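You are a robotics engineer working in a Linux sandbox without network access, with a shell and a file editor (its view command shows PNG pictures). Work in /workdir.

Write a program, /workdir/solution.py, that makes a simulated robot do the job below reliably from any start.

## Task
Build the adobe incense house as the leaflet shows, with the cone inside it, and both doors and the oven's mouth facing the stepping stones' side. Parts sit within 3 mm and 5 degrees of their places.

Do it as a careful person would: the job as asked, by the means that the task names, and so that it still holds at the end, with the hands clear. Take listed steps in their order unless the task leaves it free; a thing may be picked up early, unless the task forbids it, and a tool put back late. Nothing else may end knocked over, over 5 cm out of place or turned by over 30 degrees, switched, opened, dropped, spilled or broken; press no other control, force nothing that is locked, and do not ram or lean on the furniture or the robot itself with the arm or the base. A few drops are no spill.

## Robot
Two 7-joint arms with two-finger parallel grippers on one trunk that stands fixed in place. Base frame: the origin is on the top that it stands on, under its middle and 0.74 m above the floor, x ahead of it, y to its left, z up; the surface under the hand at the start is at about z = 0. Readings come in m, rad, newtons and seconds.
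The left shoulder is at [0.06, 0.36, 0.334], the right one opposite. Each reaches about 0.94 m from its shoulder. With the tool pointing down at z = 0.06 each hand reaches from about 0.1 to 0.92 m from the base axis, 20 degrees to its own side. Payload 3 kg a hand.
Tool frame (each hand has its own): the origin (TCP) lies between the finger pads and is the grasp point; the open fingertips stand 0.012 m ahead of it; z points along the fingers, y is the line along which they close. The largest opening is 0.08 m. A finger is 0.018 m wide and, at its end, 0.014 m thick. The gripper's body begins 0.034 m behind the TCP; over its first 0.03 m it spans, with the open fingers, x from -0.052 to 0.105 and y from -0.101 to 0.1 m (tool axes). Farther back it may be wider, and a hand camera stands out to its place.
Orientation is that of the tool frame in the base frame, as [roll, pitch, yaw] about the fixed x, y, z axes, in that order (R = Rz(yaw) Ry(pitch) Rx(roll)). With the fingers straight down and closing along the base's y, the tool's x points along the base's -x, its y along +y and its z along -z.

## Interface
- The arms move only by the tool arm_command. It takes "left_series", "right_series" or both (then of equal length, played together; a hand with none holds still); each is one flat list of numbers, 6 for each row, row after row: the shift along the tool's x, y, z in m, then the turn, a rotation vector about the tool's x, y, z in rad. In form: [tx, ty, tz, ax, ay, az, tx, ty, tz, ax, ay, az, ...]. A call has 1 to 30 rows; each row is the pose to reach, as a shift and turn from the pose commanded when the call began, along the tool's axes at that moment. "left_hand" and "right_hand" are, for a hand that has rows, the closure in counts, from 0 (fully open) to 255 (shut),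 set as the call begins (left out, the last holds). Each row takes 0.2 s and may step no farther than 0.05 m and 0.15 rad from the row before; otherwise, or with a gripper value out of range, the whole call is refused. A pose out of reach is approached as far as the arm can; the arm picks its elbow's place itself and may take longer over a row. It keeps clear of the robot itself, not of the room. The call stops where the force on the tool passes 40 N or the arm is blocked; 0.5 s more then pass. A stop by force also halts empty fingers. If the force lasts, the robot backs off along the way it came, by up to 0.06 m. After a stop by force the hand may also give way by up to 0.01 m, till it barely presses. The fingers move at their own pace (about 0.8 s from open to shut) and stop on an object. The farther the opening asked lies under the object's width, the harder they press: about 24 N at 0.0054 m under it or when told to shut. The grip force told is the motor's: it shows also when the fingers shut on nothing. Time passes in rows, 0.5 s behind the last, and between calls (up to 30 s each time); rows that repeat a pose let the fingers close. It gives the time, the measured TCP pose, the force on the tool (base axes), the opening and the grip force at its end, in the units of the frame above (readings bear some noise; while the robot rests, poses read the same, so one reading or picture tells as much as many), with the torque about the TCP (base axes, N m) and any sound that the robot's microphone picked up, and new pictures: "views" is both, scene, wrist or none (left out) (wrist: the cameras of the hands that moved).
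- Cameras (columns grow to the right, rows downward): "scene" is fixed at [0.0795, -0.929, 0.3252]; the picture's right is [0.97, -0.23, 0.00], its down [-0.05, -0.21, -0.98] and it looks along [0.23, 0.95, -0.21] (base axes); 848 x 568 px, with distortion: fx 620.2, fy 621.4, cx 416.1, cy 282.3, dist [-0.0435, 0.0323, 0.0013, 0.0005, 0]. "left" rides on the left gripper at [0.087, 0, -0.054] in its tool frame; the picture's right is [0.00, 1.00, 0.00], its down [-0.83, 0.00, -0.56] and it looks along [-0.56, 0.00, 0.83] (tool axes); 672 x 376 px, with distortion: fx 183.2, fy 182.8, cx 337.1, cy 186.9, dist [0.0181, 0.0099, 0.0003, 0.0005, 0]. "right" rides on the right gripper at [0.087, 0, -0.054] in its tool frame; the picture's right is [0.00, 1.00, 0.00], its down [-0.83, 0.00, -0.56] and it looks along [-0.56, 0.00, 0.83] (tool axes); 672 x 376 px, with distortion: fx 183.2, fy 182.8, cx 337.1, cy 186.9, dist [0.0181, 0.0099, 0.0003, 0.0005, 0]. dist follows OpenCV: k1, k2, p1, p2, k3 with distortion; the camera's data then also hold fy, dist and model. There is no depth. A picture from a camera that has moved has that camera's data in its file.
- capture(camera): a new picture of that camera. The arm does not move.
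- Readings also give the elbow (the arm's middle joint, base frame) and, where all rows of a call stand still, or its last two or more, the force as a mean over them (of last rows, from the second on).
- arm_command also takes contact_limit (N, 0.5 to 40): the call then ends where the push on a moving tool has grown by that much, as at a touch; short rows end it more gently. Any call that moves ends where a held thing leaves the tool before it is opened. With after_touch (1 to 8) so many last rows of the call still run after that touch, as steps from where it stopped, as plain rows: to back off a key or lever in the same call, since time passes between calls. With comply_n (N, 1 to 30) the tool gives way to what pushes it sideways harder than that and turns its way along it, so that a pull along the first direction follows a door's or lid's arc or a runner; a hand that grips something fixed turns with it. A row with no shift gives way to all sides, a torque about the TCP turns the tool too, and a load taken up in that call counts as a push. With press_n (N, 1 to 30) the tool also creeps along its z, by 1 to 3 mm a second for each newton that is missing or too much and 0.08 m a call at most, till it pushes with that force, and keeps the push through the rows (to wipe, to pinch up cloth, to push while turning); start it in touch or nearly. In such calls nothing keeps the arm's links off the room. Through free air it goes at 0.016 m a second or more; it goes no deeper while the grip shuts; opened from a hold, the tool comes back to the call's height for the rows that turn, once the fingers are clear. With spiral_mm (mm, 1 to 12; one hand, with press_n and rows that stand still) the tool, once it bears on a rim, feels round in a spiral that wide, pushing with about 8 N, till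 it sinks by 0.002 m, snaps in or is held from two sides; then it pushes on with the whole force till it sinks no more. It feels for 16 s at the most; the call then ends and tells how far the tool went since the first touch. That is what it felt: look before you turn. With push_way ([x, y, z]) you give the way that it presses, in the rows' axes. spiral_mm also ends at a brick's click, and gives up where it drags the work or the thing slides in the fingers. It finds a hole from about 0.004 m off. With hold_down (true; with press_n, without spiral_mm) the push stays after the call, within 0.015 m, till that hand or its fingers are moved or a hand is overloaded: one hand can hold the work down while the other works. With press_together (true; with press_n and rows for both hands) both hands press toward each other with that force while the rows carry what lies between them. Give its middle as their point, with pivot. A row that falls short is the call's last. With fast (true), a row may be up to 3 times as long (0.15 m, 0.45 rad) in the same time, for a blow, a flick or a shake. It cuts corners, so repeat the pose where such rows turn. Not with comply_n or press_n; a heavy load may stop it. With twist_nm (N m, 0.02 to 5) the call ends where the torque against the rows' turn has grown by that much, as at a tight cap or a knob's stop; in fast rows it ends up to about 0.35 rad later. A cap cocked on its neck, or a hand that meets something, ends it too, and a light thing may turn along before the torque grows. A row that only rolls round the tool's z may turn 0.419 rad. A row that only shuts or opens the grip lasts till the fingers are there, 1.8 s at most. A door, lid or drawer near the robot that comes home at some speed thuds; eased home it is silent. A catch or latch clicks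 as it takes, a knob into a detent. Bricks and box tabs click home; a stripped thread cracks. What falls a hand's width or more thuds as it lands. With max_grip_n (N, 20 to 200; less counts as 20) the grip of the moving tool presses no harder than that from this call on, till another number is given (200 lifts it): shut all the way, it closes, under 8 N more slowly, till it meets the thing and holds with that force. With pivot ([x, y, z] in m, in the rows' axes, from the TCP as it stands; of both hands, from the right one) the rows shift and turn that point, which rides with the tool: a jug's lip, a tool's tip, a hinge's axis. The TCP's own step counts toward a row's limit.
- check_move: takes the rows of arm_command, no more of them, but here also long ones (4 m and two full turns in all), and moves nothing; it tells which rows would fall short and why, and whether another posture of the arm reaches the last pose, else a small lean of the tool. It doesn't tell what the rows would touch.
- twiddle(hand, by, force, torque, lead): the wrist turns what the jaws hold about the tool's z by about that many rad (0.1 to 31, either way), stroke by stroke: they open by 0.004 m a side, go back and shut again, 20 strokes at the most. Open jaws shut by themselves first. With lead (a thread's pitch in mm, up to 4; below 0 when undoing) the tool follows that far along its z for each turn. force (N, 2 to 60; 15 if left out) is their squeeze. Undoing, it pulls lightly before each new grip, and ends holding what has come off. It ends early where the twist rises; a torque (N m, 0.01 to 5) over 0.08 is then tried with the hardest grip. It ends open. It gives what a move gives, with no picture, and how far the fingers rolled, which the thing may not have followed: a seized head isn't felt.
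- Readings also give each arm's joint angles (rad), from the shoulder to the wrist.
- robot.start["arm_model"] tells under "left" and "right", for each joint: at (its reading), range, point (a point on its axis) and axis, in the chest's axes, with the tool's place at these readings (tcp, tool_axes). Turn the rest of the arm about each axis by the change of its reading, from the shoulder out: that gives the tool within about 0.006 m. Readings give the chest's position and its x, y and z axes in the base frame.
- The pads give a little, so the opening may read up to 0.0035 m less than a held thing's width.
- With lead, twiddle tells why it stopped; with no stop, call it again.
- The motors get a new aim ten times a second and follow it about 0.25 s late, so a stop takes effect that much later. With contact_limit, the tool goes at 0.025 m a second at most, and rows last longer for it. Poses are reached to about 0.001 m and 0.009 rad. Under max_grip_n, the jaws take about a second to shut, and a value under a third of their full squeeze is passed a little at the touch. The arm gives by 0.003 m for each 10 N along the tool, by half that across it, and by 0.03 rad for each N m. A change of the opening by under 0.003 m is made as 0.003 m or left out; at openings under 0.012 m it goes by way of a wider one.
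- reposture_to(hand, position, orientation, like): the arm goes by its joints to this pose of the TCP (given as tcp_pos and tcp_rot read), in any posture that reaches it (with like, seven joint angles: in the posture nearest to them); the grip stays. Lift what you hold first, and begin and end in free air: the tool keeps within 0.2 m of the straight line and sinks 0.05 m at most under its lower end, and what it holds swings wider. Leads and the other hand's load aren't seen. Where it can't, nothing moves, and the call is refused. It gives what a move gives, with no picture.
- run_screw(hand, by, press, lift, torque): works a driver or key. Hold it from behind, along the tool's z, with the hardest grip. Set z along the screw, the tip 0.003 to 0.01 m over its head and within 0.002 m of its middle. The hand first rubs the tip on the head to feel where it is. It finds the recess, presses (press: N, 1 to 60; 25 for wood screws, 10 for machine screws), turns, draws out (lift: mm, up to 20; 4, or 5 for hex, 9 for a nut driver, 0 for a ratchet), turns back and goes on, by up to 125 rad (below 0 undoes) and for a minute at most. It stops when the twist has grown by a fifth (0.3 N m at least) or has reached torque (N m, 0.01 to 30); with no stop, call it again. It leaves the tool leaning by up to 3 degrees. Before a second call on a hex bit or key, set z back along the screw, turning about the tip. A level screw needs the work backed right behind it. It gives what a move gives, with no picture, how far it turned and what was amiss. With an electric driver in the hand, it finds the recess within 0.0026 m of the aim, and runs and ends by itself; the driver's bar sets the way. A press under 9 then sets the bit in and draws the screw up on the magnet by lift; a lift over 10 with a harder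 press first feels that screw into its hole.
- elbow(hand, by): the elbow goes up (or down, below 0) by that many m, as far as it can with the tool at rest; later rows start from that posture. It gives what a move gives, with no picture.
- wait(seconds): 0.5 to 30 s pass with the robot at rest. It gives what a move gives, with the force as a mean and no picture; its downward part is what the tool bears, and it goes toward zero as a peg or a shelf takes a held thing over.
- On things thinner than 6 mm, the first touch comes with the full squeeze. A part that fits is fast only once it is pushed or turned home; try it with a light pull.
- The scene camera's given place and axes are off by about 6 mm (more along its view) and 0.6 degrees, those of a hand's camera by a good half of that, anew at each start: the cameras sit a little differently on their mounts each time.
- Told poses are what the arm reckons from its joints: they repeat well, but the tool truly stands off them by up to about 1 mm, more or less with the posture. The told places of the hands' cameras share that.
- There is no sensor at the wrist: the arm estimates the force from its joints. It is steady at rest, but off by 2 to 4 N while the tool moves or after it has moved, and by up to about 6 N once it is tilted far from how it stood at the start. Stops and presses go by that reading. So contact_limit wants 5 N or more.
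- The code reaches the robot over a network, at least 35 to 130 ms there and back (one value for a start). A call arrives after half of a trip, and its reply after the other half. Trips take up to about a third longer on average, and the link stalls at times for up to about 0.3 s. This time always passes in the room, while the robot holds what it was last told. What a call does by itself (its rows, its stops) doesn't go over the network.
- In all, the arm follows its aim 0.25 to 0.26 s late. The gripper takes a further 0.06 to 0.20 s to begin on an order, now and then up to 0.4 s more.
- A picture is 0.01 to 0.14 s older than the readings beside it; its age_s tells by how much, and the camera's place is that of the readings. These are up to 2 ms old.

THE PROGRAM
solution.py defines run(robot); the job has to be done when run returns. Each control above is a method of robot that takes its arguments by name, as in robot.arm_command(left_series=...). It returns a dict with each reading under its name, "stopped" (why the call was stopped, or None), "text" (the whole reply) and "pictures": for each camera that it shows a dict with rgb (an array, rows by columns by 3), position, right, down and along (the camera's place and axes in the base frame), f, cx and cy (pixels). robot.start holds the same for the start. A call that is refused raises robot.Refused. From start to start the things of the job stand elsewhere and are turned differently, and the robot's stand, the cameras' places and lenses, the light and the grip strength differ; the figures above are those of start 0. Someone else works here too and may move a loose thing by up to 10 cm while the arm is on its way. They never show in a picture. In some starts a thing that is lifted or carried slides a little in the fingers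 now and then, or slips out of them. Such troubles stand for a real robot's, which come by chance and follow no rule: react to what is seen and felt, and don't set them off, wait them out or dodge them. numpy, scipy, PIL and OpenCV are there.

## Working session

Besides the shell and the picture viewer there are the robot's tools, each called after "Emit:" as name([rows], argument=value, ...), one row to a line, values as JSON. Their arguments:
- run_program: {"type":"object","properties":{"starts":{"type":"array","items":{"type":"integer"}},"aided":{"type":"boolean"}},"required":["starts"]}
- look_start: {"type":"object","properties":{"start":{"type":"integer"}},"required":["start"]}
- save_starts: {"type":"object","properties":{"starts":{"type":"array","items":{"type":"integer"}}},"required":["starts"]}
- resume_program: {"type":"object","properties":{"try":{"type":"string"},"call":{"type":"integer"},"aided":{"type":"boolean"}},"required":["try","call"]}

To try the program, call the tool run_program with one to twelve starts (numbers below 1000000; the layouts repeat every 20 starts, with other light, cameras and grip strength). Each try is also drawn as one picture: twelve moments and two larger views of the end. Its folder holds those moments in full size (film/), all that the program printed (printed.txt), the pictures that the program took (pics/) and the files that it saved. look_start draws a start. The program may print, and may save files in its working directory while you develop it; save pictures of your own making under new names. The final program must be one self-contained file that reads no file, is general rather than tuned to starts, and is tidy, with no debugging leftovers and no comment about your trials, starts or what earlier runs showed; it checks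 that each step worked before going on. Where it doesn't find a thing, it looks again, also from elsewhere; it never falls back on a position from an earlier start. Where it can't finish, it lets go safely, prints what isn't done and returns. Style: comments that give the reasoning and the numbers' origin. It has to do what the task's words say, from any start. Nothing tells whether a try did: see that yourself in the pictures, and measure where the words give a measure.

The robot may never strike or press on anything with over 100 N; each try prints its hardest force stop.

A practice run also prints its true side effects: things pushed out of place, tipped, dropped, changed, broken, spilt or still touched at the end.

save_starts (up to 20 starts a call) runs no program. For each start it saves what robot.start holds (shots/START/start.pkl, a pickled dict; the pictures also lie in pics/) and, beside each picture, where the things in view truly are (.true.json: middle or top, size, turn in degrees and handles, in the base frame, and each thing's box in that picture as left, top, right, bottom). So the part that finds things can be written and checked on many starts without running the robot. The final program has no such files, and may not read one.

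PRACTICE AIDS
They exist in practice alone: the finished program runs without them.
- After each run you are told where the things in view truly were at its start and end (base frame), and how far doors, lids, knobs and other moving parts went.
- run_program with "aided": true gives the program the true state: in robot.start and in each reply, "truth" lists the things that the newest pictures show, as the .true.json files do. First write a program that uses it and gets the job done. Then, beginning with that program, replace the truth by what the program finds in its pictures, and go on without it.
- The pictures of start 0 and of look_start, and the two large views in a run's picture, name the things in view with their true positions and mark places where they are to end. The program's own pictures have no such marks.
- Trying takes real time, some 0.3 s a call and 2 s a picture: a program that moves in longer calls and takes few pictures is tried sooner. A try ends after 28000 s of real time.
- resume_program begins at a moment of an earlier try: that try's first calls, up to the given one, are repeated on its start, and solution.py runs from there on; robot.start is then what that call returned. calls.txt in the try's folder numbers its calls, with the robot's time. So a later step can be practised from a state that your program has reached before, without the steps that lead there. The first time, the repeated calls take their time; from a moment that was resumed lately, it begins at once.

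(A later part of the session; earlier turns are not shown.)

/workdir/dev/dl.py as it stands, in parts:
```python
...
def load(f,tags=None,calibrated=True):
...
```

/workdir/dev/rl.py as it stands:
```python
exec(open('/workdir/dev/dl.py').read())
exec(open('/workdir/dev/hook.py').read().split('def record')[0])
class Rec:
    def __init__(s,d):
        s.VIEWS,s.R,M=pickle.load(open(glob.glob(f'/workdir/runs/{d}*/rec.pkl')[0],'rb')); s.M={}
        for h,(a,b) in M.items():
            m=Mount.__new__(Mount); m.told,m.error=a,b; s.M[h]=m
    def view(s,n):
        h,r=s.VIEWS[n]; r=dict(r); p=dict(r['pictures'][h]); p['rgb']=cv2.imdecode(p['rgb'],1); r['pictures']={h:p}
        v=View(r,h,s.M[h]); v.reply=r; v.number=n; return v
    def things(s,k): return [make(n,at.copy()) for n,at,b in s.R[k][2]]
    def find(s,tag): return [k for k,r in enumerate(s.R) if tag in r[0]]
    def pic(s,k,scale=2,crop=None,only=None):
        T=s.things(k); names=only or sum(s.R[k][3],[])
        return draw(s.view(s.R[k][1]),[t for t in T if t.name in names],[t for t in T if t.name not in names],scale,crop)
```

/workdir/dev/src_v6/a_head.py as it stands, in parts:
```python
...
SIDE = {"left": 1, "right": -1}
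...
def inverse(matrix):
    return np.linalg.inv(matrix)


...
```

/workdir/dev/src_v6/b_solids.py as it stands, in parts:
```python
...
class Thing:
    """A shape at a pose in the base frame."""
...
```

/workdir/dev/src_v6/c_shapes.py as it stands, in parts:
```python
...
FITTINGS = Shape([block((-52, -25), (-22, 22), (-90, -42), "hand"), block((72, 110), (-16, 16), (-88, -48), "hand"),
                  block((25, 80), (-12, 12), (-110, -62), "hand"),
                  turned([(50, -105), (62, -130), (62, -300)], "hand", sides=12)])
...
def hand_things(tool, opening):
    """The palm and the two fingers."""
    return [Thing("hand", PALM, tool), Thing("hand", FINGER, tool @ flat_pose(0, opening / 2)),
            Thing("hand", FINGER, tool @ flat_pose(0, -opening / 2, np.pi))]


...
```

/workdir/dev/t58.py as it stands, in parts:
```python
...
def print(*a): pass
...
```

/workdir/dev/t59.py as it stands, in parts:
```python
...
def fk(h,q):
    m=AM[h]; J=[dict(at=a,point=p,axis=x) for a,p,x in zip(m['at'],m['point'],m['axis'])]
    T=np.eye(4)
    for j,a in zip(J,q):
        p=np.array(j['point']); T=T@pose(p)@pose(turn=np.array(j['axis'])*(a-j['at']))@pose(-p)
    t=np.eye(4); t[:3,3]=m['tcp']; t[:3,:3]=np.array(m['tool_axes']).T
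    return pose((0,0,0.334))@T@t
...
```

```bash
cd /workdir && cat src/f_arm.py && cat src/a_head.py
```

```text
# ----------------------------------------------------------------------------
# The arms
# ----------------------------------------------------------------------------

class Trouble(Exception):
    """A step did not go as planned; the message tells what was seen or felt."""


FINGERS_DOWN = np.diag([-1.0, 1.0, -1.0, 1.0])
FULL_OPENING = 0.08
RISE = np.array([0, 0, 1.0, 0, 0, 0])


def stance(x, y, z, heading=0.0, pitch=0.0, roll=0.0):
    """A pose of the tool. With no pitch or roll the fingers point straight down.

    The heading is the way the hand's camera looks, and counts whole turns of the wrist.
    Pitch swings the fingers that way, roll swings them along their closing line."""
    return np.array([x, y, z, heading, pitch, roll], float)


def tool_at(at):
    return pose(at[:3], Rotation.from_euler("ZYX", at[3:] * (1, -1, 1)).as_rotvec()) @ FINGERS_DOWN


def stance_of(tool, near):
    """The stance of a tool pose, with the heading that lies nearest to `near`."""
    axes = tool @ FINGERS_DOWN
    heading = near + wrap(np.arctan2(axes[1, 0], axes[0, 0]) - near)
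    return stance(*tool[:3, 3], heading, np.arcsin(np.clip(axes[2, 0], -1, 1)), np.arctan2(axes[2, 1], axes[2, 2]))


def fingers_of(at):
    """The way that the fingers point."""
    (sin_h, sin_p, sin_r), (cos_h, cos_p, cos_r) = np.sin(at[3:]), np.cos(at[3:])
    return np.array([sin_p * cos_r * cos_h - sin_r * sin_h, sin_p * cos_r * sin_h + sin_r * cos_h, -cos_p * cos_r])


def raised(at, height, along_fingers=False):
    """The stance brought up to a height: straight up, or back along the fingers."""
    way = fingers_of(at) if along_fingers else Z
    return at + max(height - at[2], 0) * stance(*way / way[2])


def likeness(stances, other):
    """1 for the same stance, falling to nothing over the distance in which an arm's reach can differ."""
    return np.exp(-(((stances - other) / (0.04, 0.04, 0.04, 0.45, 0.25, 0.25)) ** 2).sum(-1))


def steps_along(start, waypoints, step, turn, holds=0):
    """Stances along straight legs, no more than `step` and `turn` apart, repeated at corners and at the end."""
    found = []
    for end, following in zip(waypoints, list(waypoints[1:]) + [waypoints[-1]]):
        change = end - start
        count = int(max(np.linalg.norm(change[:3]) / step, np.linalg.norm(change[3:]) / turn)) + 1
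        found += [start + change * number / count for number in range(1, count + 1)]
        if unit(change[:3]) @ unit((following - end)[:3]) < 0.8:
            found += [end] * holds
        start = end
    return found


class Arm:
    """Every move is reckoned from the measured pose, which takes out the arm's steady error."""

    def __init__(self, robot, hand):
        self.robot, self.hand, self.side = robot, hand, SIDE[hand]
        self.reply = robot.start
        self.mount = Mount(robot.start, hand)
        # Out of the other arm's way, 80 mm above the leaflets, and turned to the middle of the headings in use.
        self.home = stance(0.44, 0.72 * self.side, 0.36, -70 * DEG * self.side)
        self.setbacks = []  # Stances at which something has gone wrong.

    @property
    def tool(self):
        return tool_pose(self.reply, self.hand)

    @property
    def opening(self):
        return self.reply[self.hand + "_grip_width"]

    @property
    def stance(self):
        return self.stance_for(self.tool)

    @property
    def at_home(self):
        return np.linalg.norm(self.stance[:3] - self.home[:3]) < 0.02

    def easiest_heading(self, point):
        """By the arm's model the wrist turns 164 degrees either way from here."""
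        x, y = point[:2] - SHOULDER[self.hand]
        return np.arctan2(y, x) - self.side * 45 * DEG

    def stance_for(self, tool):
        return stance_of(tool, self.easiest_heading(tool[:2, 3] - 0.207 * tool[:2, 2]))

    def strain(self, at):
        """A rough cost of how near a stance lies to the ends of the joints' ranges; infinite beyond them."""
        # By the arm's model the last joint lies 0.207 m behind the fingers and 0.088 m beside the wrist,
        # which can be 0.21 to 0.72 m from the shoulder; a swivelled elbow gains a little more.
        fingers = fingers_of(at)
        slant = np.arccos(-fingers[2])
        joint = at[:3] - 0.207 * fingers
        twist = abs(at[3] - self.easiest_heading(joint))
        joint -= (*SHOULDER[self.hand], 0.334)
        outward = joint * (1, 1, 0)
        reach = np.linalg.norm(joint - 0.088 * unit(outward - fingers * (fingers @ outward)))
        if not 0.15 < reach < 0.7 or twist > 170 * DEG or slant > 62 * DEG:
            return np.inf
        return (max(0.28 - reach, 0) / 0.02 + max(reach - 0.55, 0) / 0.05 + max(twist - 125 * DEG, 0) / (12 * DEG)
                + twist / (360 * DEG) + slant / (12 * DEG) + sum(2.5 * likeness(at, other) for other in self.setbacks))

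    def series(self, stances):
        rows, turn = [], np.zeros(3)
        for at in stances:
            change = inverse(self.tool) @ tool_at(at)
            short = Rotation.from_matrix(change[:3, :3]).as_rotvec()
            # Past half a turn the rotation vector has to grow on, or the wrist would go round the other way.
            turn = min((short, short - 2 * np.pi * unit(short)), key=lambda option: np.linalg.norm(option - turn))
            rows += [*change[:3, 3], *turn]
        return {self.hand + "_series": [float(value) for value in rows]}

    def can_follow(self, waypoints):
        for step in (0.1, 0.15, 0.2, 0.3):
            rows = steps_along(self.stance, waypoints, step, 4 * step)
            if len(rows) <= 30:
                break
        try:
            reply = self.robot.check_move(**self.series(rows))
        except self.robot.Refused as refusal:
            print(f"The {self.hand} arm's way cannot be checked: {refusal}")
            return False
        if self.hand + " hand would fall short" in reply: show_check(self.hand, rows, reply)  # DEV
        return self.hand + " hand would fall short" not in reply

    def play(self, rows, **options):
        """Run through the rows; gives the reason if the arm stopped on the way."""
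        for first in range(0, len(rows), 24):
            part = rows[first:first + 24]
            self.reply = self.robot.arm_command(**self.series(part), **options)
            if self.reply["stopped"]:
                return self.reply["stopped"]
            miss = stance_of(self.tool, part[-1][3]) - part[-1]
            if np.linalg.norm(miss[:3]) > 7 * MM or np.linalg.norm(miss[3:]) > 0.035:
                print("short", show(part[-1]), show(self.stance), self.reply["text"][-330:])  # DEV
                self.setbacks.append(rows[-1])
                raise Trouble(f"the {self.hand} arm fell short of its aim")
        return None

    def go(self, *waypoints, step=0.04):
        """Through free air. The arm runs a row late, so corners are held for two more rows."""
        stopped = self.play(steps_along(self.stance, waypoints, step, 0.11, 2))
        if stopped:
            raise Trouble(f"the {self.hand} arm stopped: {stopped}")

    def trim(self, at):
        """Close in on a stance. The joints stick and slip, so half a millimetre is the best to hope for."""
        for _ in range(3):
            miss = self.stance - at
            if np.linalg.norm(miss[:2]) < 0.5 * MM and abs(miss[2]) < 0.7 * MM and np.linalg.norm(miss[3:]) < 0.4 * DEG:
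                break
            self.go(at)
        print("     trim", show(self.stance - at))  # DEV

    def feel(self, at, step):
        """Move with care, `step` to a row; tells whether the hand met something on the way."""
        # 7 N is just above the error of the arm's force reading.
        stopped = self.play(steps_along(self.stance, [at], step, 0.05, 1), contact_limit=7)
        print("     feel", show(self.stance - at), bool(stopped), self.reply[self.hand + "_wrist_force"], self.opening)  # DEV
        return bool(stopped)

    def grip(self, opening):
        closure = int(round(255 * (1 - opening / FULL_OPENING)))
        self.reply = self.robot.arm_command(**{self.hand + "_series": [0.0] * 6, self.hand + "_hand": closure})

    def look(self):
        self.reply = self.robot.wait(seconds=0.5)
        return View({**self.reply, "pictures": self.robot.capture(camera=self.hand)["pictures"]}, self.hand, self.mount)

    def settle_home(self):
        """Go to the home pose by the joints, which also puts a wandering elbow back in its place.

        The shoulder is wound so that the elbow is upright once the arm has swung in to the work."""
        angles = Rotation.from_matrix(tool_at(self.home)[:3, :3]).as_euler("xyz")
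        try:
            self.reply = self.robot.reposture_to(hand=self.hand, position=self.home[:3].tolist(), orientation=angles.tolist(),
                                                 like=[0.48, -0.25, -1.16, 2.1, -0.25, 1.16, -1.79])
        except self.robot.Refused as refusal:
            print(f"The {self.hand} arm keeps its posture: {refusal}")
        print("     posture", self.hand, self.reply[self.hand + "_joint angles"])  # DEV
import functools
import itertools

import cv2
import numpy as np
from scipy import fft, ndimage
from scipy.spatial import ConvexHull
from scipy.spatial.transform import Rotation

MM = 0.001
DEG = np.pi / 180
SIDE = {"left": 1, "right": -1}
X, Y, Z = np.eye(3)


# ----------------------------------------------------------------------------
# Poses (4 x 4 matrices, metres)
# ----------------------------------------------------------------------------

def pose(shift=(0, 0, 0), turn=(0, 0, 0)):
    matrix = np.eye(4)
    matrix[:3, :3] = Rotation.from_rotvec(np.array(turn, float)).as_matrix()
    matrix[:3, 3] = shift
    return matrix


def flat_pose(x, y, yaw=0.0, z=0.0):
    return pose((x, y, z), (0, 0, yaw))


def lifted(matrix, height):
    return pose((0, 0, height)) @ matrix


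def inverse(matrix):
    return np.linalg.inv(matrix)


def apply(matrix, points):
    return np.asarray(points) @ matrix[:3, :3].T + matrix[:3, 3]


def yaw_of(matrix):
    return np.arctan2(matrix[1, 0] - matrix[0, 1], matrix[0, 0] + matrix[1, 1])


def tilt_of(matrix):
    return np.arccos(np.clip(matrix[2, 2], -1, 1))


def wrap(angle, period=2 * np.pi):
    return (angle + period / 2) % period - period / 2


def unit(vectors):
    return vectors / (np.linalg.norm(vectors, axis=-1, keepdims=True) + 1e-12)
```

```bash
cd /workdir && cat dev/t59.py; grep -n "posture" runs/025_start122/log.txt | tail -40; sed -n 815,830p runs/025_start122/calls.txt | cut -c1-250
```

```text
# excursions of the tool along joint-linear reposture paths
exec(open('/workdir/dev/dl.py').read())
S=pickle.load(open('shots/2/start.pkl','rb')); AM=S['arm_model']
def fk(h,q):
    m=AM[h]; J=[dict(at=a,point=p,axis=x) for a,p,x in zip(m['at'],m['point'],m['axis'])]
    T=np.eye(4)
    for j,a in zip(J,q):
        p=np.array(j['point']); T=T@pose(p)@pose(turn=np.array(j['axis'])*(a-j['at']))@pose(-p)
    t=np.eye(4); t[:3,3]=m['tcp']; t[:3,:3]=np.array(m['tool_axes']).T
    return pose((0,0,0.334))@T@t
if __name__=='__main__':
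  rows=[]
  for f in sorted(sum((glob.glob(f'/workdir/runs/{g}/calls.pkl') for g in sys.argv[1:]),[])):
    C=pickle.load(open(f,'rb')); last={}
    for n,c in enumerate(C):
        if c[0]=='reposture_to':
            h=c[2]['hand']; q0=np.array(last[h]); q1=np.array(c[3][h+'_joint angles'])
            if c[3]['stopped']: q1=np.array(c[2]['like'])
            P=np.array([np.vstack([t.points for t in hand_things(T,0.08)+[Thing('h',FITTINGS,T)]]) for T in (fk(h,q0+(q1-q0)*s) for s in np.linspace(0,1,11))])
            rows.append((np.abs(q1-q0).max(),f.split('/')[-2],n+1,h,q0,P[...,0].max(),P[...,2].min(),bool(c[3]['stopped'])))
        for h in SIDE:
            if h+'_joint angles' in c[3]: last[h]=c[3][h+'_joint angles']
  d=np.array([r[0] for r in rows]); print(len(rows),np.histogram(d,[0,0.3,0.6,1,1.5,2,2.5,3,7])[0])
  for lo,hi in ((0,0.3),(0.3,0.6),(0.6,1),(1,1.5),(1.5,2),(2,7)):
    R=[r for r in rows if lo<=r[0]<hi]
    if R: print(lo,hi,'max x %.3f min z %.3f'%(max(r[5] for r in R),min(r[6] for r in R)))
  for r in sorted(rows,key=lambda r:-r[5])[:16]: print('%.2f'%r[0],*r[1:5],'%.3f %.3f'%r[5:7],r[7])
1:     posture right [0.49, -0.257, -1.169, 2.098, -0.262, 1.159, -1.782]
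2:     posture left [0.49, -0.255, -1.171, 2.096, -0.257, 1.159, -1.782]
4:     posture left [0.489, -0.255, -1.169, 2.098, -0.257, 1.159, -1.784]
6:     posture right [0.487, -0.257, -1.169, 2.1, -0.255, 1.155, -1.787]
52:     posture right [0.506, -0.265, -1.183, 2.098, -0.271, 1.162, -1.775]
79:     posture left [0.489, -0.255, -1.171, 2.096, -0.253, 1.161, -1.789]
104:     posture left [0.494, -0.257, -1.176, 2.096, -0.257, 1.161, -1.789]
128:     posture left [0.492, -0.257, -1.173, 2.096, -0.255, 1.161, -1.784]
168:     posture left [0.475, -0.257, -1.157, 2.101, -0.258, 1.154, -1.785]
208:     posture left [0.492, -0.257, -1.173, 2.098, -0.258, 1.157, -1.784]
238:     posture left [0.487, -0.257, -1.168, 2.098, -0.262, 1.159, -1.784]
270:     posture left [0.489, -0.255, -1.171, 2.096, -0.253, 1.159, -1.789]
298:     posture right [0.489, -0.255, -1.169, 2.098, -0.26, 1.159, -1.782]
316:     posture left [0.475, -0.255, -1.155, 2.101, -0.258, 1.154, -1.785]
317:     posture left [0.485, -0.257, -1.164, 2.098, -0.26, 1.157, -1.782]
318:     posture right [0.504, -0.257, -1.185, 2.093, -0.257, 1.162, -1.785]
336:     posture right [0.492, -0.257, -1.175, 2.096, -0.255, 1.157, -1.787]
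369:     posture right [0.492, -0.257, -1.175, 2.098, -0.257, 1.159, -1.787]
381:     posture left [0.473, -0.248, -1.157, 2.098, -0.248, 1.155, -1.789]
382:     posture left [0.496, -0.253, -1.176, 2.094, -0.257, 1.162, -1.785]
383:     posture right [0.478, -0.257, -1.159, 2.101, -0.258, 1.154, -1.782]
402:     posture right [0.489, -0.251, -1.171, 2.096, -0.253, 1.161, -1.791]
435:     posture left [0.487, -0.257, -1.168, 2.1, -0.264, 1.157, -1.785]
464:     posture right [0.485, -0.26, -1.166, 2.1, -0.262, 1.155, -1.787]
491:      call 824 reposture_to stopped (left hand): the force on the tool passed its limit at 56 N (the readings are from after the stop); the commanded pose is now the measured one []
492:     posture left [-1.632, 0.428, 1.316, 1.916, -0.867, 1.403, -1.461]
527:      call 874 reposture_to stopped (left hand): the force on the tool passed its limit at 40 N (the readings are from after the stop); the commanded pose is now the measured one []
528:     posture left [-1.698, 0.433, 1.295, 1.885, -0.438, 1.285, -1.424]
538:      call 886 reposture_to stopped (left hand): the arm was blocked (hand on something outside); the commanded pose is now the measured one []
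539:     posture left [-1.504, 0.262, 1.11, 1.892, -0.567, 1.454, -1.414]
549:     posture left [0.482, -0.255, -1.164, 2.1, -0.255, 1.157, -1.784]
572:     posture left [0.48, -0.257, -1.162, 2.101, -0.258, 1.154, -1.789]
582:     posture left [0.49, -0.267, -1.168, 2.101, -0.267, 1.155, -1.78]
605:     posture left [0.487, -0.258, -1.166, 2.1, -0.26, 1.155, -1.785]
606:     posture left [0.482, -0.258, -1.162, 2.101, -0.258, 1.154, -1.785]
607:     posture right [0.49, -0.258, -1.171, 2.098, -0.26, 1.157, -1.789]
815 1343.1 s wait
816 1343.2 s capture
817 1347.0 s arm_command
818 1348.5 s arm_command
819 1351.3 s arm_command
820 1352.3 s wait
821 1352.4 s capture
822 1352.6 s check_move
823 1357.8 s arm_command
824 1360.4 s reposture_to
825 1367.3 s check_move
826 1367.5 s check_move
827 1367.8 s check_move
828 1367.9 s check_move
829 1368.0 s check_move
830 1368.3 s check_move
```

```bash
cd /workdir && export OMP_NUM_THREADS=1 && cat > dev/t60.py <<'E'
exec(open('/workdir/dev/t59.py').read().split("if __name__")[0])
print(AM['left']['range'])
W=np.array([0.48, -0.25, -1.16, 2.1, -0.25, 1.16, -1.79]); M=W*[1,-1,1,1,1,1,1]+[-np.pi,0,np.pi,0,0,0,0]
def ex(h,q0,q1):
    Ts=[fk(h,q0+(q1-q0)*s) for s in np.linspace(0,1,21)]
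    P=np.array([np.vstack([t.points for t in hand_things(T,0.08)+[Thing('h',FITTINGS,T)]]) for T in Ts])
    return 'x %.3f z %.3f y %.3f..%.3f'%(P[...,0].max(),P[...,2].min(),P[...,1].min(),P[...,1].max()), np.round(Ts[10][:3,3],3)
print(M, fk('left',M)[:3,3], fk('left',W)[:3,3])
print('rest',ex('left',W,W)); print('mirror->wanted',ex('left',M,W), ex('right',M,W))
for f in sorted(glob.glob('/workdir/runs/02[0-5]*/calls.pkl')):
    C=pickle.load(open(f,'rb')); last={}
    for n,c in enumerate(C):
        if c[0]=='reposture_to':
            h=c[2]['hand']; q0=np.array(last[h])
            if np.abs(q0-W).max()>1.7: print(f.split('/')[-2],n+1,h,q0,'direct',ex(h,q0,W)[0],'| mirror',ex(h,q0,M)[0], np.abs(q0-M).max().round(2))
        for h in SIDE:
            if h+'_joint angles' in c[3]: last[h]=c[3][h+'_joint angles']
E
python3 dev/t60.py 2>&1 | cut -c1-230 | tail -40
```

```text
[[-2.86234, 2.86234], [-1.72788, 1.72788], [-2.86234, 2.86234], [0.10472, 3.03687], [-2.86234, 2.86234], [-0.57596, 3.12414], [-3.64774, 2.07694]]
[-2.7  0.2  2.0  2.1 -0.2  1.2 -1.8] [ 0.4  0.7  0.4] [ 0.4  0.7  0.4]
rest ('x 0.544 z 0.347 y 0.656..0.827', array([ 0.4,  0.7,  0.4]))
mirror->wanted ('x 0.569 z 0.263 y 0.610..0.827', array([ 0.4,  0.7,  0.3])) ('x 0.569 z 0.263 y -0.827..-0.610', array([ 0.4, -0.7,  0.3]))
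020_start42 69 right [-1.6 -0.1  0.8  2.1  0.1  1.1 -2.1] direct x 0.544 z 0.347 y -0.829..-0.629 | mirror x 0.552 z 0.289 y -0.832..-0.656 1.15
021_start61 464 left [-1.3 -0.1  0.6  2.1  0.1  1.1 -2.0] direct x 0.544 z 0.347 y 0.635..0.830 | mirror x 0.554 z 0.281 y 0.656..0.832 1.43
021_start61 494 left [-1.3 -0.1  0.6  2.1  0.1  1.1 -2.0] direct x 0.544 z 0.347 y 0.633..0.828 | mirror x 0.554 z 0.281 y 0.656..0.831 1.42
021_start61 524 left [-1.3 -0.1  0.5  2.1  0.1  1.1 -2.0] direct x 0.544 z 0.347 y 0.635..0.829 | mirror x 0.554 z 0.281 y 0.656..0.831 1.45
021_start63 306 left [-1.4 -0.1  0.6  2.1  0.1  1.1 -2.0] direct x 0.544 z 0.347 y 0.634..0.829 | mirror x 0.554 z 0.283 y 0.656..0.831 1.39
021_start63 565 right [-0.3 -1.4  0.9  2.7  0.6  1.6  1.1] direct x 0.561 z 0.346 y -0.827..-0.020 | mirror x 0.657 z 0.211 y -0.827..-0.020 2.88
021_start64 227 left [-2.1 -0.4  1.3  2.1  0.4  1.2 -2.3] direct x 0.544 z 0.347 y 0.606..0.829 | mirror x 0.548 z 0.293 y 0.656..0.835 0.71
021_start64 462 left [-1.4 -0.1  0.6  2.1  0.1  1.1 -2.0] direct x 0.544 z 0.347 y 0.633..0.828 | mirror x 0.554 z 0.283 y 0.656..0.831 1.37
021_start64 492 left [-1.3 -0.1  0.6  2.1  0.1  1.1 -2.0] direct x 0.544 z 0.347 y 0.634..0.829 | mirror x 0.554 z 0.281 y 0.656..0.831 1.43
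021_start68 740 left [-1.7 -0.2  0.9  2.1  0.1  1.1 -2.1] direct x 0.544 z 0.347 y 0.628..0.828 | mirror x 0.552 z 0.290 y 0.656..0.832 1.1
022_start82 69 right [-1.6 -0.1  0.8  2.1  0.1  1.1 -2.1] direct x 0.544 z 0.347 y -0.829..-0.630 | mirror x 0.553 z 0.287 y -0.832..-0.656 1.21
023_start102 69 right [-1.5 -0.1  0.8  2.1  0.1  1.1 -2.1] direct x 0.544 z 0.347 y -0.830..-0.632 | mirror x 0.553 z 0.286 y -0.832..-0.656 1.23
023_start102 651 left [-2.2  0.8  1.8  2.0 -0.8  1.4 -1.4] direct x 0.654 z 0.115 y 0.582..0.829 | mirror x 0.546 z 0.347 y 0.650..0.829 0.6
023_start102 699 right [-2.1  1.2  1.9  2.0 -1.1  1.7 -1.2] direct x 0.689 z 0.047 y -0.828..-0.509 | mirror x 0.544 z 0.347 y -0.828..-0.638 0.95
023_start72 805 left [-1.4 -0.1  0.6  2.1  0.1  1.1 -2.0] direct x 0.544 z 0.347 y 0.633..0.828 | mirror x 0.554 z 0.282 y 0.656..0.831 1.4
023_start74 602 right [-1.5 -0.1  0.7  2.1  0.1  1.1 -2.0] direct x 0.545 z 0.347 y -0.828..-0.631 | mirror x 0.554 z 0.286 y -0.831..-0.656 1.26
025_start122 69 right [-1.5 -0.1  0.8  2.1  0.1  1.1 -2.1] direct x 0.544 z 0.347 y -0.828..-0.631 | mirror x 0.552 z 0.286 y -0.831..-0.656 1.23
025_start122 824 left [-2.3  0.9  1.8  2.0 -0.8  1.4 -1.4] direct x 0.653 z 0.113 y 0.582..0.828 | mirror x 0.544 z 0.347 y 0.650..0.828 0.6
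025_start122 874 left [-2.3  0.7  1.8  2.1 -0.6  1.3 -1.5] direct x 0.626 z 0.159 y 0.596..0.829 | mirror x 0.544 z 0.347 y 0.654..0.829 0.4
025_start122 886 left [-2.2  0.9  1.8  2.0 -0.9  1.5 -1.4] direct x 0.662 z 0.102 y 0.575..0.827 | mirror x 0.546 z 0.347 y 0.647..0.827 0.66
025_start122 900 left [-1.4 -0.1  0.7  2.1  0.1  1.1 -2.0] direct x 0.544 z 0.347 y 0.632..0.828 | mirror x 0.553 z 0.284 y 0.656..0.831 1.31
```

```bash
cd /workdir && export OMP_NUM_THREADS=1 && cat > dev/t61.py <<'E'
exec(open('/workdir/dev/t59.py').read().split("if __name__")[0])
from scipy.optimize import least_squares
W=np.array([0.48, -0.25, -1.16, 2.1, -0.25, 1.16, -1.79])
def ik(h,like):
    T=fk(h,W)
    def r(q):
        d=inverse(T)@fk(h,q); return np.r_[d[:3,3]*300,Rotation.from_matrix(d[:3,:3]).as_rotvec()*100,q-like]
    return least_squares(r,like).x
def ex(h,q0,q1):
    Ts=[fk(h,q0+(q1-q0)*s) for s in np.linspace(0,1,21)]
    P=np.array([np.vstack([t.points for t in hand_things(T,0.08)+[Thing('h',FITTINGS,T)]]) for T in Ts])
    return 'x %.3f z %.3f'%(P[...,0].max(),P[...,2].min())
for q0 in ([-2.26,0.85,1.84,2.0,-0.8,1.4,-1.4],[-2.1,1.2,1.9,2.0,-1.1,1.7,-1.2],[-2.3,0.7,1.8,2.1,-0.6,1.3,-1.5],[-2.66,0.25,1.98,2.1,-0.25,1.16,-1.79],[1.0,-1.2,-1.25,2.0,-1.1,1.7,-1.2],[-2.1,-0.4,1.3,2.1,0.4,1.2,-2.3],[-2.4,-1.2,1.3,2.1,1.1,1.7,-2.9]):
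    q0=ik('left',np.array(q0)); print('from',q0.round(2))
    for name,f in (('steps of 1',lambda q:q+(W-q)*min(1,1/np.abs(W-q).max())),('upright first',lambda q:q*[1,0,1,1,0,1,1] if abs(q[1])>0.45 else W)):
        q=q0; out=[]
        for k in range(5):
            like=f(q); n=ik('left',like); out.append(ex('left',q,n)+' '+str(n[:3].round(1))); q=n
            if np.abs(q-W).max()<0.1: break
        print('   ',name,*out,sep=' | ')
E
python3 dev/t61.py 2>&1 | cut -c1-250 | tail -40
```

```text
from [-2.3  0.8  1.8  2.0 -0.8  1.4 -1.4]
    | steps of 1 | x 0.583 z 0.215 [-1.4 -0.1  0.6] | x 0.544 z 0.347 [-0.4 -0.1 -0.4] | x 0.544 z 0.347 [ 0.5 -0.2 -1.2]
    | upright first | x 0.544 z 0.347 [-2.5  0.3  1.9] | x 0.582 z 0.242 [ 0.5 -0.2 -1.2]
from [-2.1  1.2  1.9  2.0 -1.1  1.7 -1.2]
    | steps of 1 | x 0.626 z 0.180 [-1.4 -0.1  0.6] | x 0.544 z 0.347 [-0.4 -0.1 -0.4] | x 0.544 z 0.347 [ 0.5 -0.2 -1.2]
    | upright first | x 0.545 z 0.347 [-2.5  0.4  1.9] | x 0.592 z 0.226 [ 0.5 -0.2 -1.2]
from [-2.3  0.7  1.8  2.1 -0.7  1.3 -1.5]
    | steps of 1 | x 0.567 z 0.237 [-1.4 -0.1  0.6] | x 0.544 z 0.347 [-0.4 -0.1 -0.3] | x 0.544 z 0.347 [ 0.5 -0.2 -1.2]
    | upright first | x 0.544 z 0.347 [-2.6  0.3  1.9] | x 0.578 z 0.249 [ 0.5 -0.2 -1.2]
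from [-2.7  0.2  2.0  2.1 -0.2  1.2 -1.8]
    | steps of 1 | x 0.552 z 0.288 [-1.6 -0.1  0.8] | x 0.544 z 0.347 [-0.6 -0.1 -0.1] | x 0.544 z 0.347 [ 0.4 -0.2 -1.1]
    | upright first | x 0.569 z 0.263 [ 0.5 -0.2 -1.2]
from [ 1.0 -1.2 -1.2  2.0 -1.1  1.7 -1.2]
    | steps of 1 | x 0.544 z 0.347 [ 0.5 -0.2 -1.2]
    | upright first | x 0.545 z 0.347 [ 0.7 -0.4 -1.3] | x 0.544 z 0.347 [ 0.5 -0.2 -1.2]
from [-2.2 -0.4  1.3  2.1  0.4  1.2 -2.3]
    | steps of 1 | x 0.544 z 0.347 [-1.2 -0.1  0.4] | x 0.544 z 0.347 [-0.2 -0.1 -0.6] | x 0.544 z 0.347 [ 0.5 -0.2 -1.2]
    | upright first | x 0.544 z 0.347 [ 0.5 -0.2 -1.2]
from [-2.5 -1.2  1.2  2.0  1.1  1.7 -2.7]
    | steps of 1 | x 0.544 z 0.347 [-1.5 -0.1  0.7] | x 0.544 z 0.347 [-0.5 -0.1 -0.3] | x 0.544 z 0.347 [ 0.5 -0.2 -1.2]
    | upright first | x 0.544 z 0.347 [-2.2 -0.4  1.3] | x 0.544 z 0.347 [ 0.5 -0.2 -1.2]
```

```bash
cd /workdir && export OMP_NUM_THREADS=1 && cat dev/t56.py; cat dev/err.py; for d in runs/02[2-5]_*; do echo $d $(grep -h "seated cactus\|seated dome" $d/log.txt | tr -s ' ' | tr '\n' ';' | cut -c1-260); done
```

```text
# replay check_seat fits against truth
exec(open('/workdir/dev/rl.py').read())
import builtins,re
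def print(*a): pass
NAME={'holder':'incense holder','cone':'incense cone','beam':'roof beam','roof':'flat roof','room':'upper room','chimney':'chimney pot','oven':'dome oven','cactus':'clay cactus'}
kinds=os.environ.get('K','beam').split(',')
for f in sorted(sum((glob.glob(f'/workdir/runs/{g}') for g in sys.argv[1:]),[])):
    run=f.split('/')[-1]; r=Rec(run); C=pickle.load(open(f+'/calls.pkl','rb')); caps=[c[3] for c in C if c[0]=='capture']
    for k,x in enumerate(r.R):
        if x[0]!='seated' or x[3][0][0] not in kinds: continue
        kind=x[3][0][0]; v=r.view(x[1]); T=r.things(k-1); T1=r.things(k)
        i=max((i for i,t in enumerate(T) if t.name==kind),key=lambda i:np.abs(T[i].at-T1[i].at).sum())
        part=T[i]; O=[t for t in T if t is not part]; P=[t for t in T if t.name=='plinth'][0]
        tr=caps[x[1]].get('truth',[]); tr=tr if isinstance(tr,list) else tr['things']
        m=[t for t in tr if t['name']==NAME.get(kind,kind)]; tp=[t for t in tr if 'plinth' in t['name']]
        if not m or not tp: continue
        t=min(m,key=lambda t:np.linalg.norm(np.array(t['centre'])-part.centre))
        tc=apply(inverse(tpose(tp[0])),t['centre'])
        def err(p): return (apply(inverse(P.at),p.centre)-tc)[:2]*1000
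        shifts = np.array([2 if part.name == "beam" else 0.7, 0.7, 0.3]) * MM
        turns = np.array([1, 1, 0 if part.name in SEEM_ROUND else 2]) * DEG
        out=[]
        for reaches in ((8,4,2.5,2),(2.5,2,2)):
            q=part.moved(part.at); fit([v],[fr:=Freedom([q],q.at@pose(q.shape.centre),shifts,turns)],O,reaches); out.append((err(q),round(fr.support,2),int(fr.seen),round(fr.sigma[0]*1000,1)))
        builtins.print(run[:3]+run[9:],kind,x[1],'true',(tc*1000)[:2],'prior',err(part),*[f'| {e} {s} {n} {sg}' for e,s,n,sg in out],flush=True)
# estimate minus truth of the held part against the plinth, at each 'house' record; in the hand's heading frame (x along heading)
exec(open('/workdir/dev/dl.py').read())
NAME={v[0]:k for k,v in KIND.items()}
rows=[]
for d in sys.argv[1:]:
  for f in sorted(glob.glob(f'/workdir/runs/{d}/calls.pkl')):
    C=pickle.load(open(f,'rb')); VIEWS,R,M=pickle.load(open(f.replace('calls','rec'),'rb'))
    caps=[c for c in C if c[0]=='capture']; seen=set()
    for tag,n,items,_ in R:
        h,r=VIEWS[n]
        if tag!='house' or r[h+'_grip_force']<5: continue
        T=caps[n][3]['truth']; T=T if isinstance(T,list) else T['things']
        tool=tool_pose(r,h); P=[a for k,a,b in items if k=='plinth'][0]
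        k,at=min([(k,a) for k,a,b in items if b is None and k in HOLDS],key=lambda x:np.linalg.norm(apply(x[1],SHAPES[x[0]].centre)-tool[:3,3]))
        t=[t for t in T if t['name']==NAME[k]]; tp=[t for t in T if 'plinth' in t['name']]
        if not t or not tp: continue
        t=min(t,key=lambda t:np.linalg.norm(np.array(t['centre'])-tool[:3,3]))
        e=(apply(at,SHAPES[k].centre)-apply(P,(0,0,0.007)))-(np.array(t['centre'])-tp[0]['centre']); ep=apply(P,(0,0,0.007))-tp[0]['centre']
        s=stance_of(tool,0); Rm=flat_pose(0,0,-s[3])[:3,:3]
        key=(k,round(s[0],2),round(s[1],2))
        if key in seen and not os.environ.get('ALL'): continue
        seen.add(key)
        print(f.split('/')[-2],f'#{n:<4}{k:11}{h:6} pitch {s[4]/DEG:4.0f} err',Rm@e*1000,'plinth',Rm@ep*1000,f"tilt {tilt_of(at)/DEG:.0f}/{t['tilt']}")
runs/022_start71
runs/022_start76
runs/022_start80
runs/022_start82
runs/022_start89 seated dome oven: 0.29 [0.8 0.3 -0.2 0.1 0.0 -0.0]; seated cactus: 0.09 [-0.1 -0.3 0.1 -0.4 -0.3 0.0];
runs/022_start93 seated dome oven: 0.21 [0.1 0.3 -0.5 -0.5 -0.3 0.2]; seated cactus: 0.29 [-0.2 0.7 -0.2 -0.1 -0.1 -0.4];
runs/023_start102
runs/023_start72
runs/023_start74 seated dome oven: 0.31 [1.0 0.3 -0.3 -0.4 -0.6 0.4]; seated cactus: 0.26 [0.4 0.5 -0.1 -0.1 0.1 -0.0];
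runs/023_start75 seated dome oven: 0.25 [0.6 0.4 -0.3 0.2 0.0 -0.1]; seated cactus: 0.33 [1.0 0.2 -0.1 0.1 -0.0 0.1];
runs/023_start77 seated dome oven: 0.20 [0.6 0.1 0.2 -0.2 -0.2 -0.6]; seated cactus: 0.39 [0.7 -0.2 1.0 -0.1 -0.2 0.0];
runs/023_start78
runs/023_start91 seated dome oven: 0.09 [-0.1 -0.0 0.3 -0.2 0.1 0.1]; seated cactus: 0.17 [-0.2 0.4 0.2 0.0 0.3 0.1];
runs/023_start96
runs/024_start2
runs/025_start105 seated dome oven: 0.37 [1.0 0.4 -0.3 -0.4 -0.1 0.2]; seated cactus: 0.17 [0.1 -0.3 -0.4 -0.2 -0.3 0.4];
runs/025_start110 seated dome oven: 0.17 [-0.2 -0.4 -0.2 -0.1 -0.1 -0.0]; seated cactus: 0.12 [0.2 -0.3 0.0 0.0 -0.2 0.2];
runs/025_start112 seated dome oven: 0.27 [0.5 0.3 0.5 -0.5 -0.3 -0.0]; seated cactus: 0.30 [0.6 0.3 0.4 -0.3 0.0 0.0];
runs/025_start113 seated dome oven: 0.36 [1.0 0.5 -0.0 -0.1 -0.2 0.1]; seated cactus: 0.25 [0.8 0.3 0.0 0.1 -0.2 0.1];
runs/025_start116 seated dome oven: 0.29 [0.8 -0.1 -0.3 0.0 0.0 -0.1]; seated cactus: 0.20 [0.2 -0.8 -0.4 -0.6 -0.2 0.2];
runs/025_start118 seated dome oven: 0.20 [-0.4 0.3 0.3 -0.0 -0.1 -0.1]; seated cactus: 0.32 [1.0 0.1 -0.3 -0.1 -0.1 -0.0];
runs/025_start119 seated dome oven: 0.32 [0.6 0.7 0.1 -0.0 -0.0 0.3]; seated cactus: 0.35 [-0.9 0.7 0.5 0.2 0.2 0.3];
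runs/025_start122 seated dome oven: 0.51 [1.5 0.5 -0.1 -0.2 -0.1 0.2]; seated cactus: 0.09 [0.2 0.0 0.3 -0.0 -0.4 0.1];grep: runs/024_start2/log.txt: No such file or directory
```

```bash
cd /workdir && cat src/d_view.py
```

```text
# ----------------------------------------------------------------------------
# Pictures, and fitting shapes to their edges
# ----------------------------------------------------------------------------

TONE_AXES = np.array([[1, 0, -1], [-0.5, 1, -0.5], [1 / 3, 1 / 3, 1 / 3]], np.float32)
# The range of warmth, greenness and brightness that each material shows, in light and shade.
COLOURS = {
    "table": ((-0.15, 0.06), (-0.05, 0.05), (-0.9, 0.5)),
    "shaded table": ((-0.2, 0.2), (-0.06, 0.06), (-1.2, 0.5)),
    "cream": ((0.055, 0.26), (-0.04, 0.06), (-0.8, 2.0)),
    "sand": ((0.24, 0.57), (0.012, 0.12), (-0.7, 1.2)),
    "adobe": ((0.54, 1.15), (0.005, 0.13), (-1.3, 0.5)),
    "tile": ((0.72, 1.45), (-0.17, -0.022), (-1.5, 0.3)),
    "timber": ((0.32, 1.0), (-0.06, 0.055), (-1.6, -0.2)),
    "char": ((0.1, 0.85), (-0.18, 0.03), (-3.5, -0.62)),
    "soot": ((-0.5, 1.0), (-0.4, 0.3), (-4.0, -1.0)),
    "bore": ((-0.1, 0.2), (-0.08, 0.1), (-3.5, -0.22)),
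    "blue": ((-2.2, -0.4), (-0.25, 0.13), (-2.2, 0.4)),
    "teal": ((-2.0, -0.05), (0.14, 0.9), (-1.8, 0.3)),
    "green": ((-0.1, 0.55), (0.18, 1.2), (-1.8, 0.3)),
}


def membership(colour, tones):
    """How well tones fit a material: 1 well inside its ranges, a half on their borders."""
    share = 1.0
    for axis, (bounds, softness) in enumerate(zip(COLOURS[colour], (0.025, 0.025, 0.15))):
        for bound, sign in zip(bounds, (1, -1)):
            share = share * np.clip(0.5 + sign * (tones[..., axis] - bound) / (softness + 0.15 * abs(bound)), 0, 1)
    return share


def tool_pose(reply, hand):
    return pose(reply[hand + "_tcp_pos"], Rotation.from_euler("xyz", reply[hand + "_tcp_rot"]).as_rotvec())


class Mount:
    """Where a hand camera sits on its tool: as told at the start, and a correction to that.

    Camera poses are reckoned from the tool's reading, so that what is seen and what is
    commanded share one and the same error of the arm."""

    def __init__(self, start, hand):
        picture = start["pictures"][hand]
        axes = np.c_[picture["right"], picture["down"], picture["along"]]
        self.told = inverse(tool_pose(start, hand)) @ pose(picture["position"], Rotation.from_matrix(axes).as_rotvec())
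        self.error = np.eye(4)


class View:
    def __init__(self, reply, hand, mount):
        picture = reply["pictures"][hand]
        self.hand, self.mount = hand, mount
        self.rgb = picture["rgb"]
        self.focal = np.array([picture["f"], picture.get("fy", picture["f"])])
        self.middle = np.array([picture["cx"], picture["cy"]])
        self.distortion = np.array(picture.get("dist", np.zeros(5)), float)
        self.tool = tool_pose(reply, hand)
        self.opening = reply[hand + "_grip_width"]
        self.tones = self.measure_tones()

    def measure_tones(self):
        """Warmth, greenness and brightness of each pixel, as logarithms against the table's grey.

        This takes out the camera's colour cast and exposure. The table is the coolest
        large surface in the room."""
        smooth = cv2.GaussianBlur(self.rgb.astype(np.float32), (0, 0), 0.8)
        pixels = np.mgrid[4:smooth.shape[1]:8, 4:smooth.shape[0]:8].reshape(2, -1).T
        rays = self.rays(pixels)
        spots = self.eye + rays * (self.eye[2] / np.maximum(-rays[:, 2:], 1e-3))
        chosen = (spots[:, 0] > -0.1) & (spots[:, 0] < 0.7) & (np.abs(spots[:, 1]) < 0.6)
        chosen &= cast(BODY + hand_things(self.tool, self.opening), self.eye, rays)[1] < 0
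        colours = smooth[pixels[:, 1], pixels[:, 0]][chosen if chosen.sum() > 50 else slice(None)] + 1
        warmth = np.log(colours[:, 0] / colours[:, 2])
        grey = np.median(colours[warmth > -0.5] if (warmth > -0.5).any() else colours, axis=0)
        centre = np.percentile(np.maximum(warmth, -0.3), 12)
        for _ in range(3):
            near = np.abs(warmth - centre) < 0.035
            if near.any():
                centre, grey = np.median(warmth[near]), np.median(colours[near], axis=0)
        self.grey = grey
        return np.log(smooth / grey + 0.05).astype(np.float32) @ TONE_AXES.T

    @property
    def camera(self):
        return self.tool @ self.mount.told @ self.mount.error

    @property
    def eye(self):
        return self.camera[:3, 3]

    def project(self, points):
        """Pixels of base-frame points; far outside the picture for those behind the camera."""
        local = apply(inverse(self.camera), points)
        flat = np.clip(local[..., :2] / np.maximum(local[..., 2:], 1e-4), -4, 4)
        flat[local[..., 2] < 0.005] = 4
        x, y = flat[..., 0], flat[..., 1]
        k1, k2, p1, p2, k3 = self.distortion
        r2 = np.minimum(x * x + y * y, 5.0)
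        radial = 1 + r2 * (k1 + r2 * (k2 + r2 * k3))
        bent = np.stack([x * radial + 2 * p1 * x * y + p2 * (r2 + 2 * x * x),
                         y * radial + p1 * (r2 + 2 * y * y) + 2 * p2 * x * y], -1)
        return bent * self.focal + self.middle

    def rays(self, pixels):
        flat = (np.asarray(pixels, float).reshape(-1, 1, 2) - self.middle) / self.focal
        flat = cv2.undistortPoints(flat, np.eye(3), self.distortion).reshape(-1, 2)
        return unit(np.c_[flat, np.ones(len(flat))]) @ self.camera[:3, :3].T

    def inside(self, pixels, margin=0):
        size = np.array(self.rgb.shape[1::-1])
        return ((pixels >= margin) & (pixels <= size - 1 - margin)).all(-1)


def sample(image, pixels):
    """Bilinear values of an image at an array of pixels, zero outside it."""
    flat = pixels.reshape(-1, 2).astype(np.float32)
    count = len(flat)
    flat = np.resize(flat, (count // 1024 + 1, 1024, 2))
    values = cv2.remap(image, flat, None, cv2.INTER_LINEAR).reshape(-1, *image.shape[2:])
    return values[:count].reshape(pixels.shape[:-1] + image.shape[2:])


def visible_outline(view, thing, others, spacing=3.0):
    """Points about `spacing` pixels apart on those edges of a thing that the view shows.

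    Gives the points, a direction along the edge and one away from the material (all in the
    thing's frame) and the material's colour."""
    eye = apply(inverse(thing.at), view.eye)
    pixel = 1 / view.focal[0]
    found = []
    for number, item in enumerate(thing.shape.pieces + thing.shape.marks):
        start, end, outward = item.outline(eye)
        if not len(start):
            continue
        middle = (start + end) / 2 - eye
        length = np.linalg.norm(np.cross(end - start, unit(middle)), axis=1) / np.linalg.norm(middle, axis=1)
        total = np.r_[0, np.cumsum(length / pixel)]
        stations = np.arange(spacing / 2, total[-1], spacing)
        edge = np.searchsorted(total, stations) - 1
        share = (stations - total[edge]) / (total[edge + 1] - total[edge])
        found.append((start[edge] + share[:, None] * (end - start)[edge], unit(end - start)[edge], outward[edge],
                      np.full(len(edge), item.colour, object), np.full(len(edge), isinstance(item, Mark)),
                      np.full(len(edge), number)))
    if not found:
        return [np.zeros((0, 3))] * 3 + [np.zeros(0, object), np.zeros(0, bool), np.zeros(0, int)]
    found = [np.concatenate(column) for column in zip(*found)]
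    found = [column[view.inside(view.project(apply(thing.at, found[0])), 4)] for column in found]
    points, _, outward, _, is_mark, _ = found
    distance = np.linalg.norm(points - eye, axis=1)
    scene = [thing] + others + BODY + hand_things(view.tool, view.opening)
    keep = np.ones(len(points), bool)
    for offset in (-2.0, 1.0, 3.0):
        rays = unit(apply(thing.at, points + outward * (offset * pixel * distance)[:, None]) - view.eye)
        depth, index, _ = cast(scene, view.eye, rays)
        if offset < 0:
            keep &= (index == 0) & (~is_mark | (depth > distance - 5 * MM))
        else:
            # Beside an outline there has to be background, not more of the same thing.
            keep &= np.where(index == 0, is_mark | (depth > distance + 15 * MM), depth > distance - 2 * MM)
    return [column[keep] for column in found]


# Brightness, and two colour differences that count 2.5 times as much: shadows change
# brightness alone, the edge of a part nearly always changes colour too.
EDGE_AXES = np.array([[1 / 3, 1 / 3, 1 / 3], [1.25, -1.25, 0], [0.625, 0.625, -1.25]], np.float32)


def measure_edges(view, thing, outline, reach):
    """Look across each outline point, `reach` pixels either way, for the likeliest edge."""
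    points, along, outward, colours, is_mark, _ = outline
    pixels = view.project(apply(thing.at, points))
    tangent = unit(view.project(apply(thing.at, points + along * 1e-4)) - pixels)
    normal = tangent[:, ::-1] * (1, -1)
    normal *= np.sign((normal * (view.project(apply(thing.at, points + outward * 1e-4)) - pixels)).sum(1))[:, None]
    steps = np.arange(-reach - 3, reach + 3.1, 0.5)
    line = pixels[:, None] + normal[:, None] * steps[:, None]
    image = view.rgb.astype(np.float32)
    profile = sum(sample(image, line + tangent[:, None] * side) for side in (-1, 0, 1)) / 3
    change = (profile[:, 4:] - profile[:, :-4]) @ EDGE_AXES.T
    steps, line = steps[2:-2], line[:, 2:-2]
    slope = np.linalg.norm(change, axis=2)
    strength = slope / (ndimage.uniform_filter1d(profile.mean(2), 9, axis=1)[:, 2:-2] + 30)
    score = np.minimum(strength, 0.25) * np.exp(-0.5 * (steps / reach) ** 2)
    score *= view.inside(line, 2) & (strength > 0.04) & (np.abs(steps) <= reach)
    score *= (slope >= np.roll(slope, 1, 1)) & (slope > np.roll(slope, -1, 1))
    score[is_mark] *= change[is_mark, :, 0] + 0.3 * change[is_mark, :, 1] < 0
    for colour in set(colours) & set(COLOURS):
        own = colours == colour
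        score[own] *= 0.25 + membership(colour, sample(view.tones, line[own] - 2 * normal[own, None]))
    score[colours == "pad"] *= change[colours == "pad", :, 0] > 12
    best = np.clip(score.argmax(1), 1, len(steps) - 2)
    rows = np.arange(len(best))
    before, peak, after = (slope[rows, best + k] for k in (-1, 0, 1))
    offset = steps[best] + 0.25 * (after - before) / np.maximum(2 * peak - before - after, 1e-6)
    weight = np.minimum(strength[rows, best] / 0.15, 1) * (score[rows, best] > 0)
    return normal, pixels + normal * np.where(weight > 0, offset, 0)[:, None], weight


class Freedom:
    """Things that may move together, about the axes of a frame, by about the given spreads."""

    def __init__(self, things, frame, shifts, turns):
        self.things, self.frame = list(things), frame.copy()
        self.spread = np.r_[shifts, turns].astype(float) + 1e-7
        self.total = np.zeros(6)

    def move(self, step):
        change = self.frame @ pose(step[:3], step[3:]) @ inverse(self.frame)
        self.frame = change @ self.frame
        for thing in self.things:
            thing.at = change @ thing.at
        self.total += step


def pad_outline(view):
    """Points on the four clean edges of each dark finger pad, in the tool frame."""
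    tip, heel, far_heel = PAD_CORNERS * MM + (0, view.opening / 2, 0)
    inward = np.array([0, -6 * MM, 0])
    edges = [(tip + inward, tip, (0, 0, 1)), (tip, heel, (0, 1, 0)),
             (heel, far_heel, (0, 1, 0)), (far_heel, far_heel + inward, (0, 0, -1))]
    columns = [], [], []
    for (start, end, outward), side in itertools.product(np.array(edges), (1, -1)):
        for share in np.linspace(0.2, 0.8, 8):
            for column, value in zip(columns, (start + share * (end - start), unit(end - start), outward)):
                column.append(value * (1, side, 1))
    count = len(columns[0])
    return [np.array(column) for column in columns] + [np.full(count, "pad", object), np.zeros(count, bool), np.zeros(count, int)]


def fit(views, freedoms, others=(), reaches=(8, 4, 2.5, 2), mount_spread=None):
    """Move the things till their outlines lie on the pictures' edges (robust Gauss-Newton).

    With mount_spread the camera's mount is solved for too, tied to the tool by the finger pads.
    Each freedom is left with `seen` (outline points in view), `support` (the share of them
    that lie on an edge) and `sigma` (how well each of its axes is fixed)."""
    things = [thing for freedom in freedoms for thing in freedom.things]
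    calibrating = mount_spread is not None
    spread = np.concatenate([f.spread for f in freedoms] + [mount_spread] * calibrating)
    total = np.concatenate([f.total for f in freedoms] + [np.zeros(6)] * calibrating)
    for reach in reaches:
        batches = []
        for view in views:
            outlines = [(number, thing, visible_outline(view, thing, [t for t in things + list(others) if t is not thing]))
                        for number, freedom in enumerate(freedoms) for thing in freedom.things]
            if calibrating:
                outlines.append((None, Thing("pads", None, view.tool), pad_outline(view)))
            batches += [(view, number, thing, outline[0], *measure_edges(view, thing, outline, reach))
                        for number, thing, outline in outlines if len(outline[0])]
        for softness in (1.0, 0.5, 0.3, 0.3):
            normal_matrix, pull = np.diag(spread ** -2.0), -total / spread ** 2
            tally = np.zeros((len(freedoms), 2))
            for view, number, thing, points, normal, target, weight in batches:
                world, camera = apply(thing.at, points), view.camera
                miss = ((target - view.project(world)) * normal).sum(1)
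                local = apply(inverse(camera), world)
                scaled = normal * view.focal / local[:, 2:]
                gradient = np.c_[scaled, -(scaled * local[:, :2]).sum(1) / local[:, 2]]
                rows = np.zeros((len(points), len(spread) // 6, 6))
                if number is not None:
                    frame = freedoms[number].frame
                    own = gradient @ camera[:3, :3].T @ frame[:3, :3]
                    rows[:, number] = np.c_[own, np.cross(apply(inverse(frame), world), own)]
                    tally[number] += len(points), ((weight > 0) & (np.abs(miss) < 1.3)).sum()
                if calibrating:
                    rows[:, -1] = -np.c_[gradient, np.cross(local, gradient)]
                rows = rows.reshape(len(points), -1)
                # Neighbouring points err together, so each counts as good to one pixel only.
                trust = weight / (1 + (miss / max(reach * softness, 0.6)) ** 2) ** 2
                # Blur and glare make a whole outline look up to 0.6 pixels fatter or thinner, which
                # must not be taken for a change of distance.
                lever, inertia = rows.T @ trust, trust.sum() + 0.6 ** -2
                normal_matrix += (rows.T * trust) @ rows - np.outer(lever, lever) / inertia
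                pull += rows.T @ (trust * miss) - lever * (trust @ miss) / inertia
            step = np.linalg.solve(normal_matrix, pull)
            total += step
            for freedom, own_step in zip(freedoms, step.reshape(-1, 6)):
                freedom.move(own_step)
            if calibrating:
                views[0].mount.error = views[0].mount.error @ pose(step[-6:-3], step[-3:])
    sigmas = np.sqrt(np.diag(np.linalg.inv(normal_matrix))).reshape(-1, 6)
    for freedom, (seen, matched), sigma in zip(freedoms, tally, sigmas):
        freedom.seen, freedom.support, freedom.sigma = seen, matched / max(seen, 1), sigma
```

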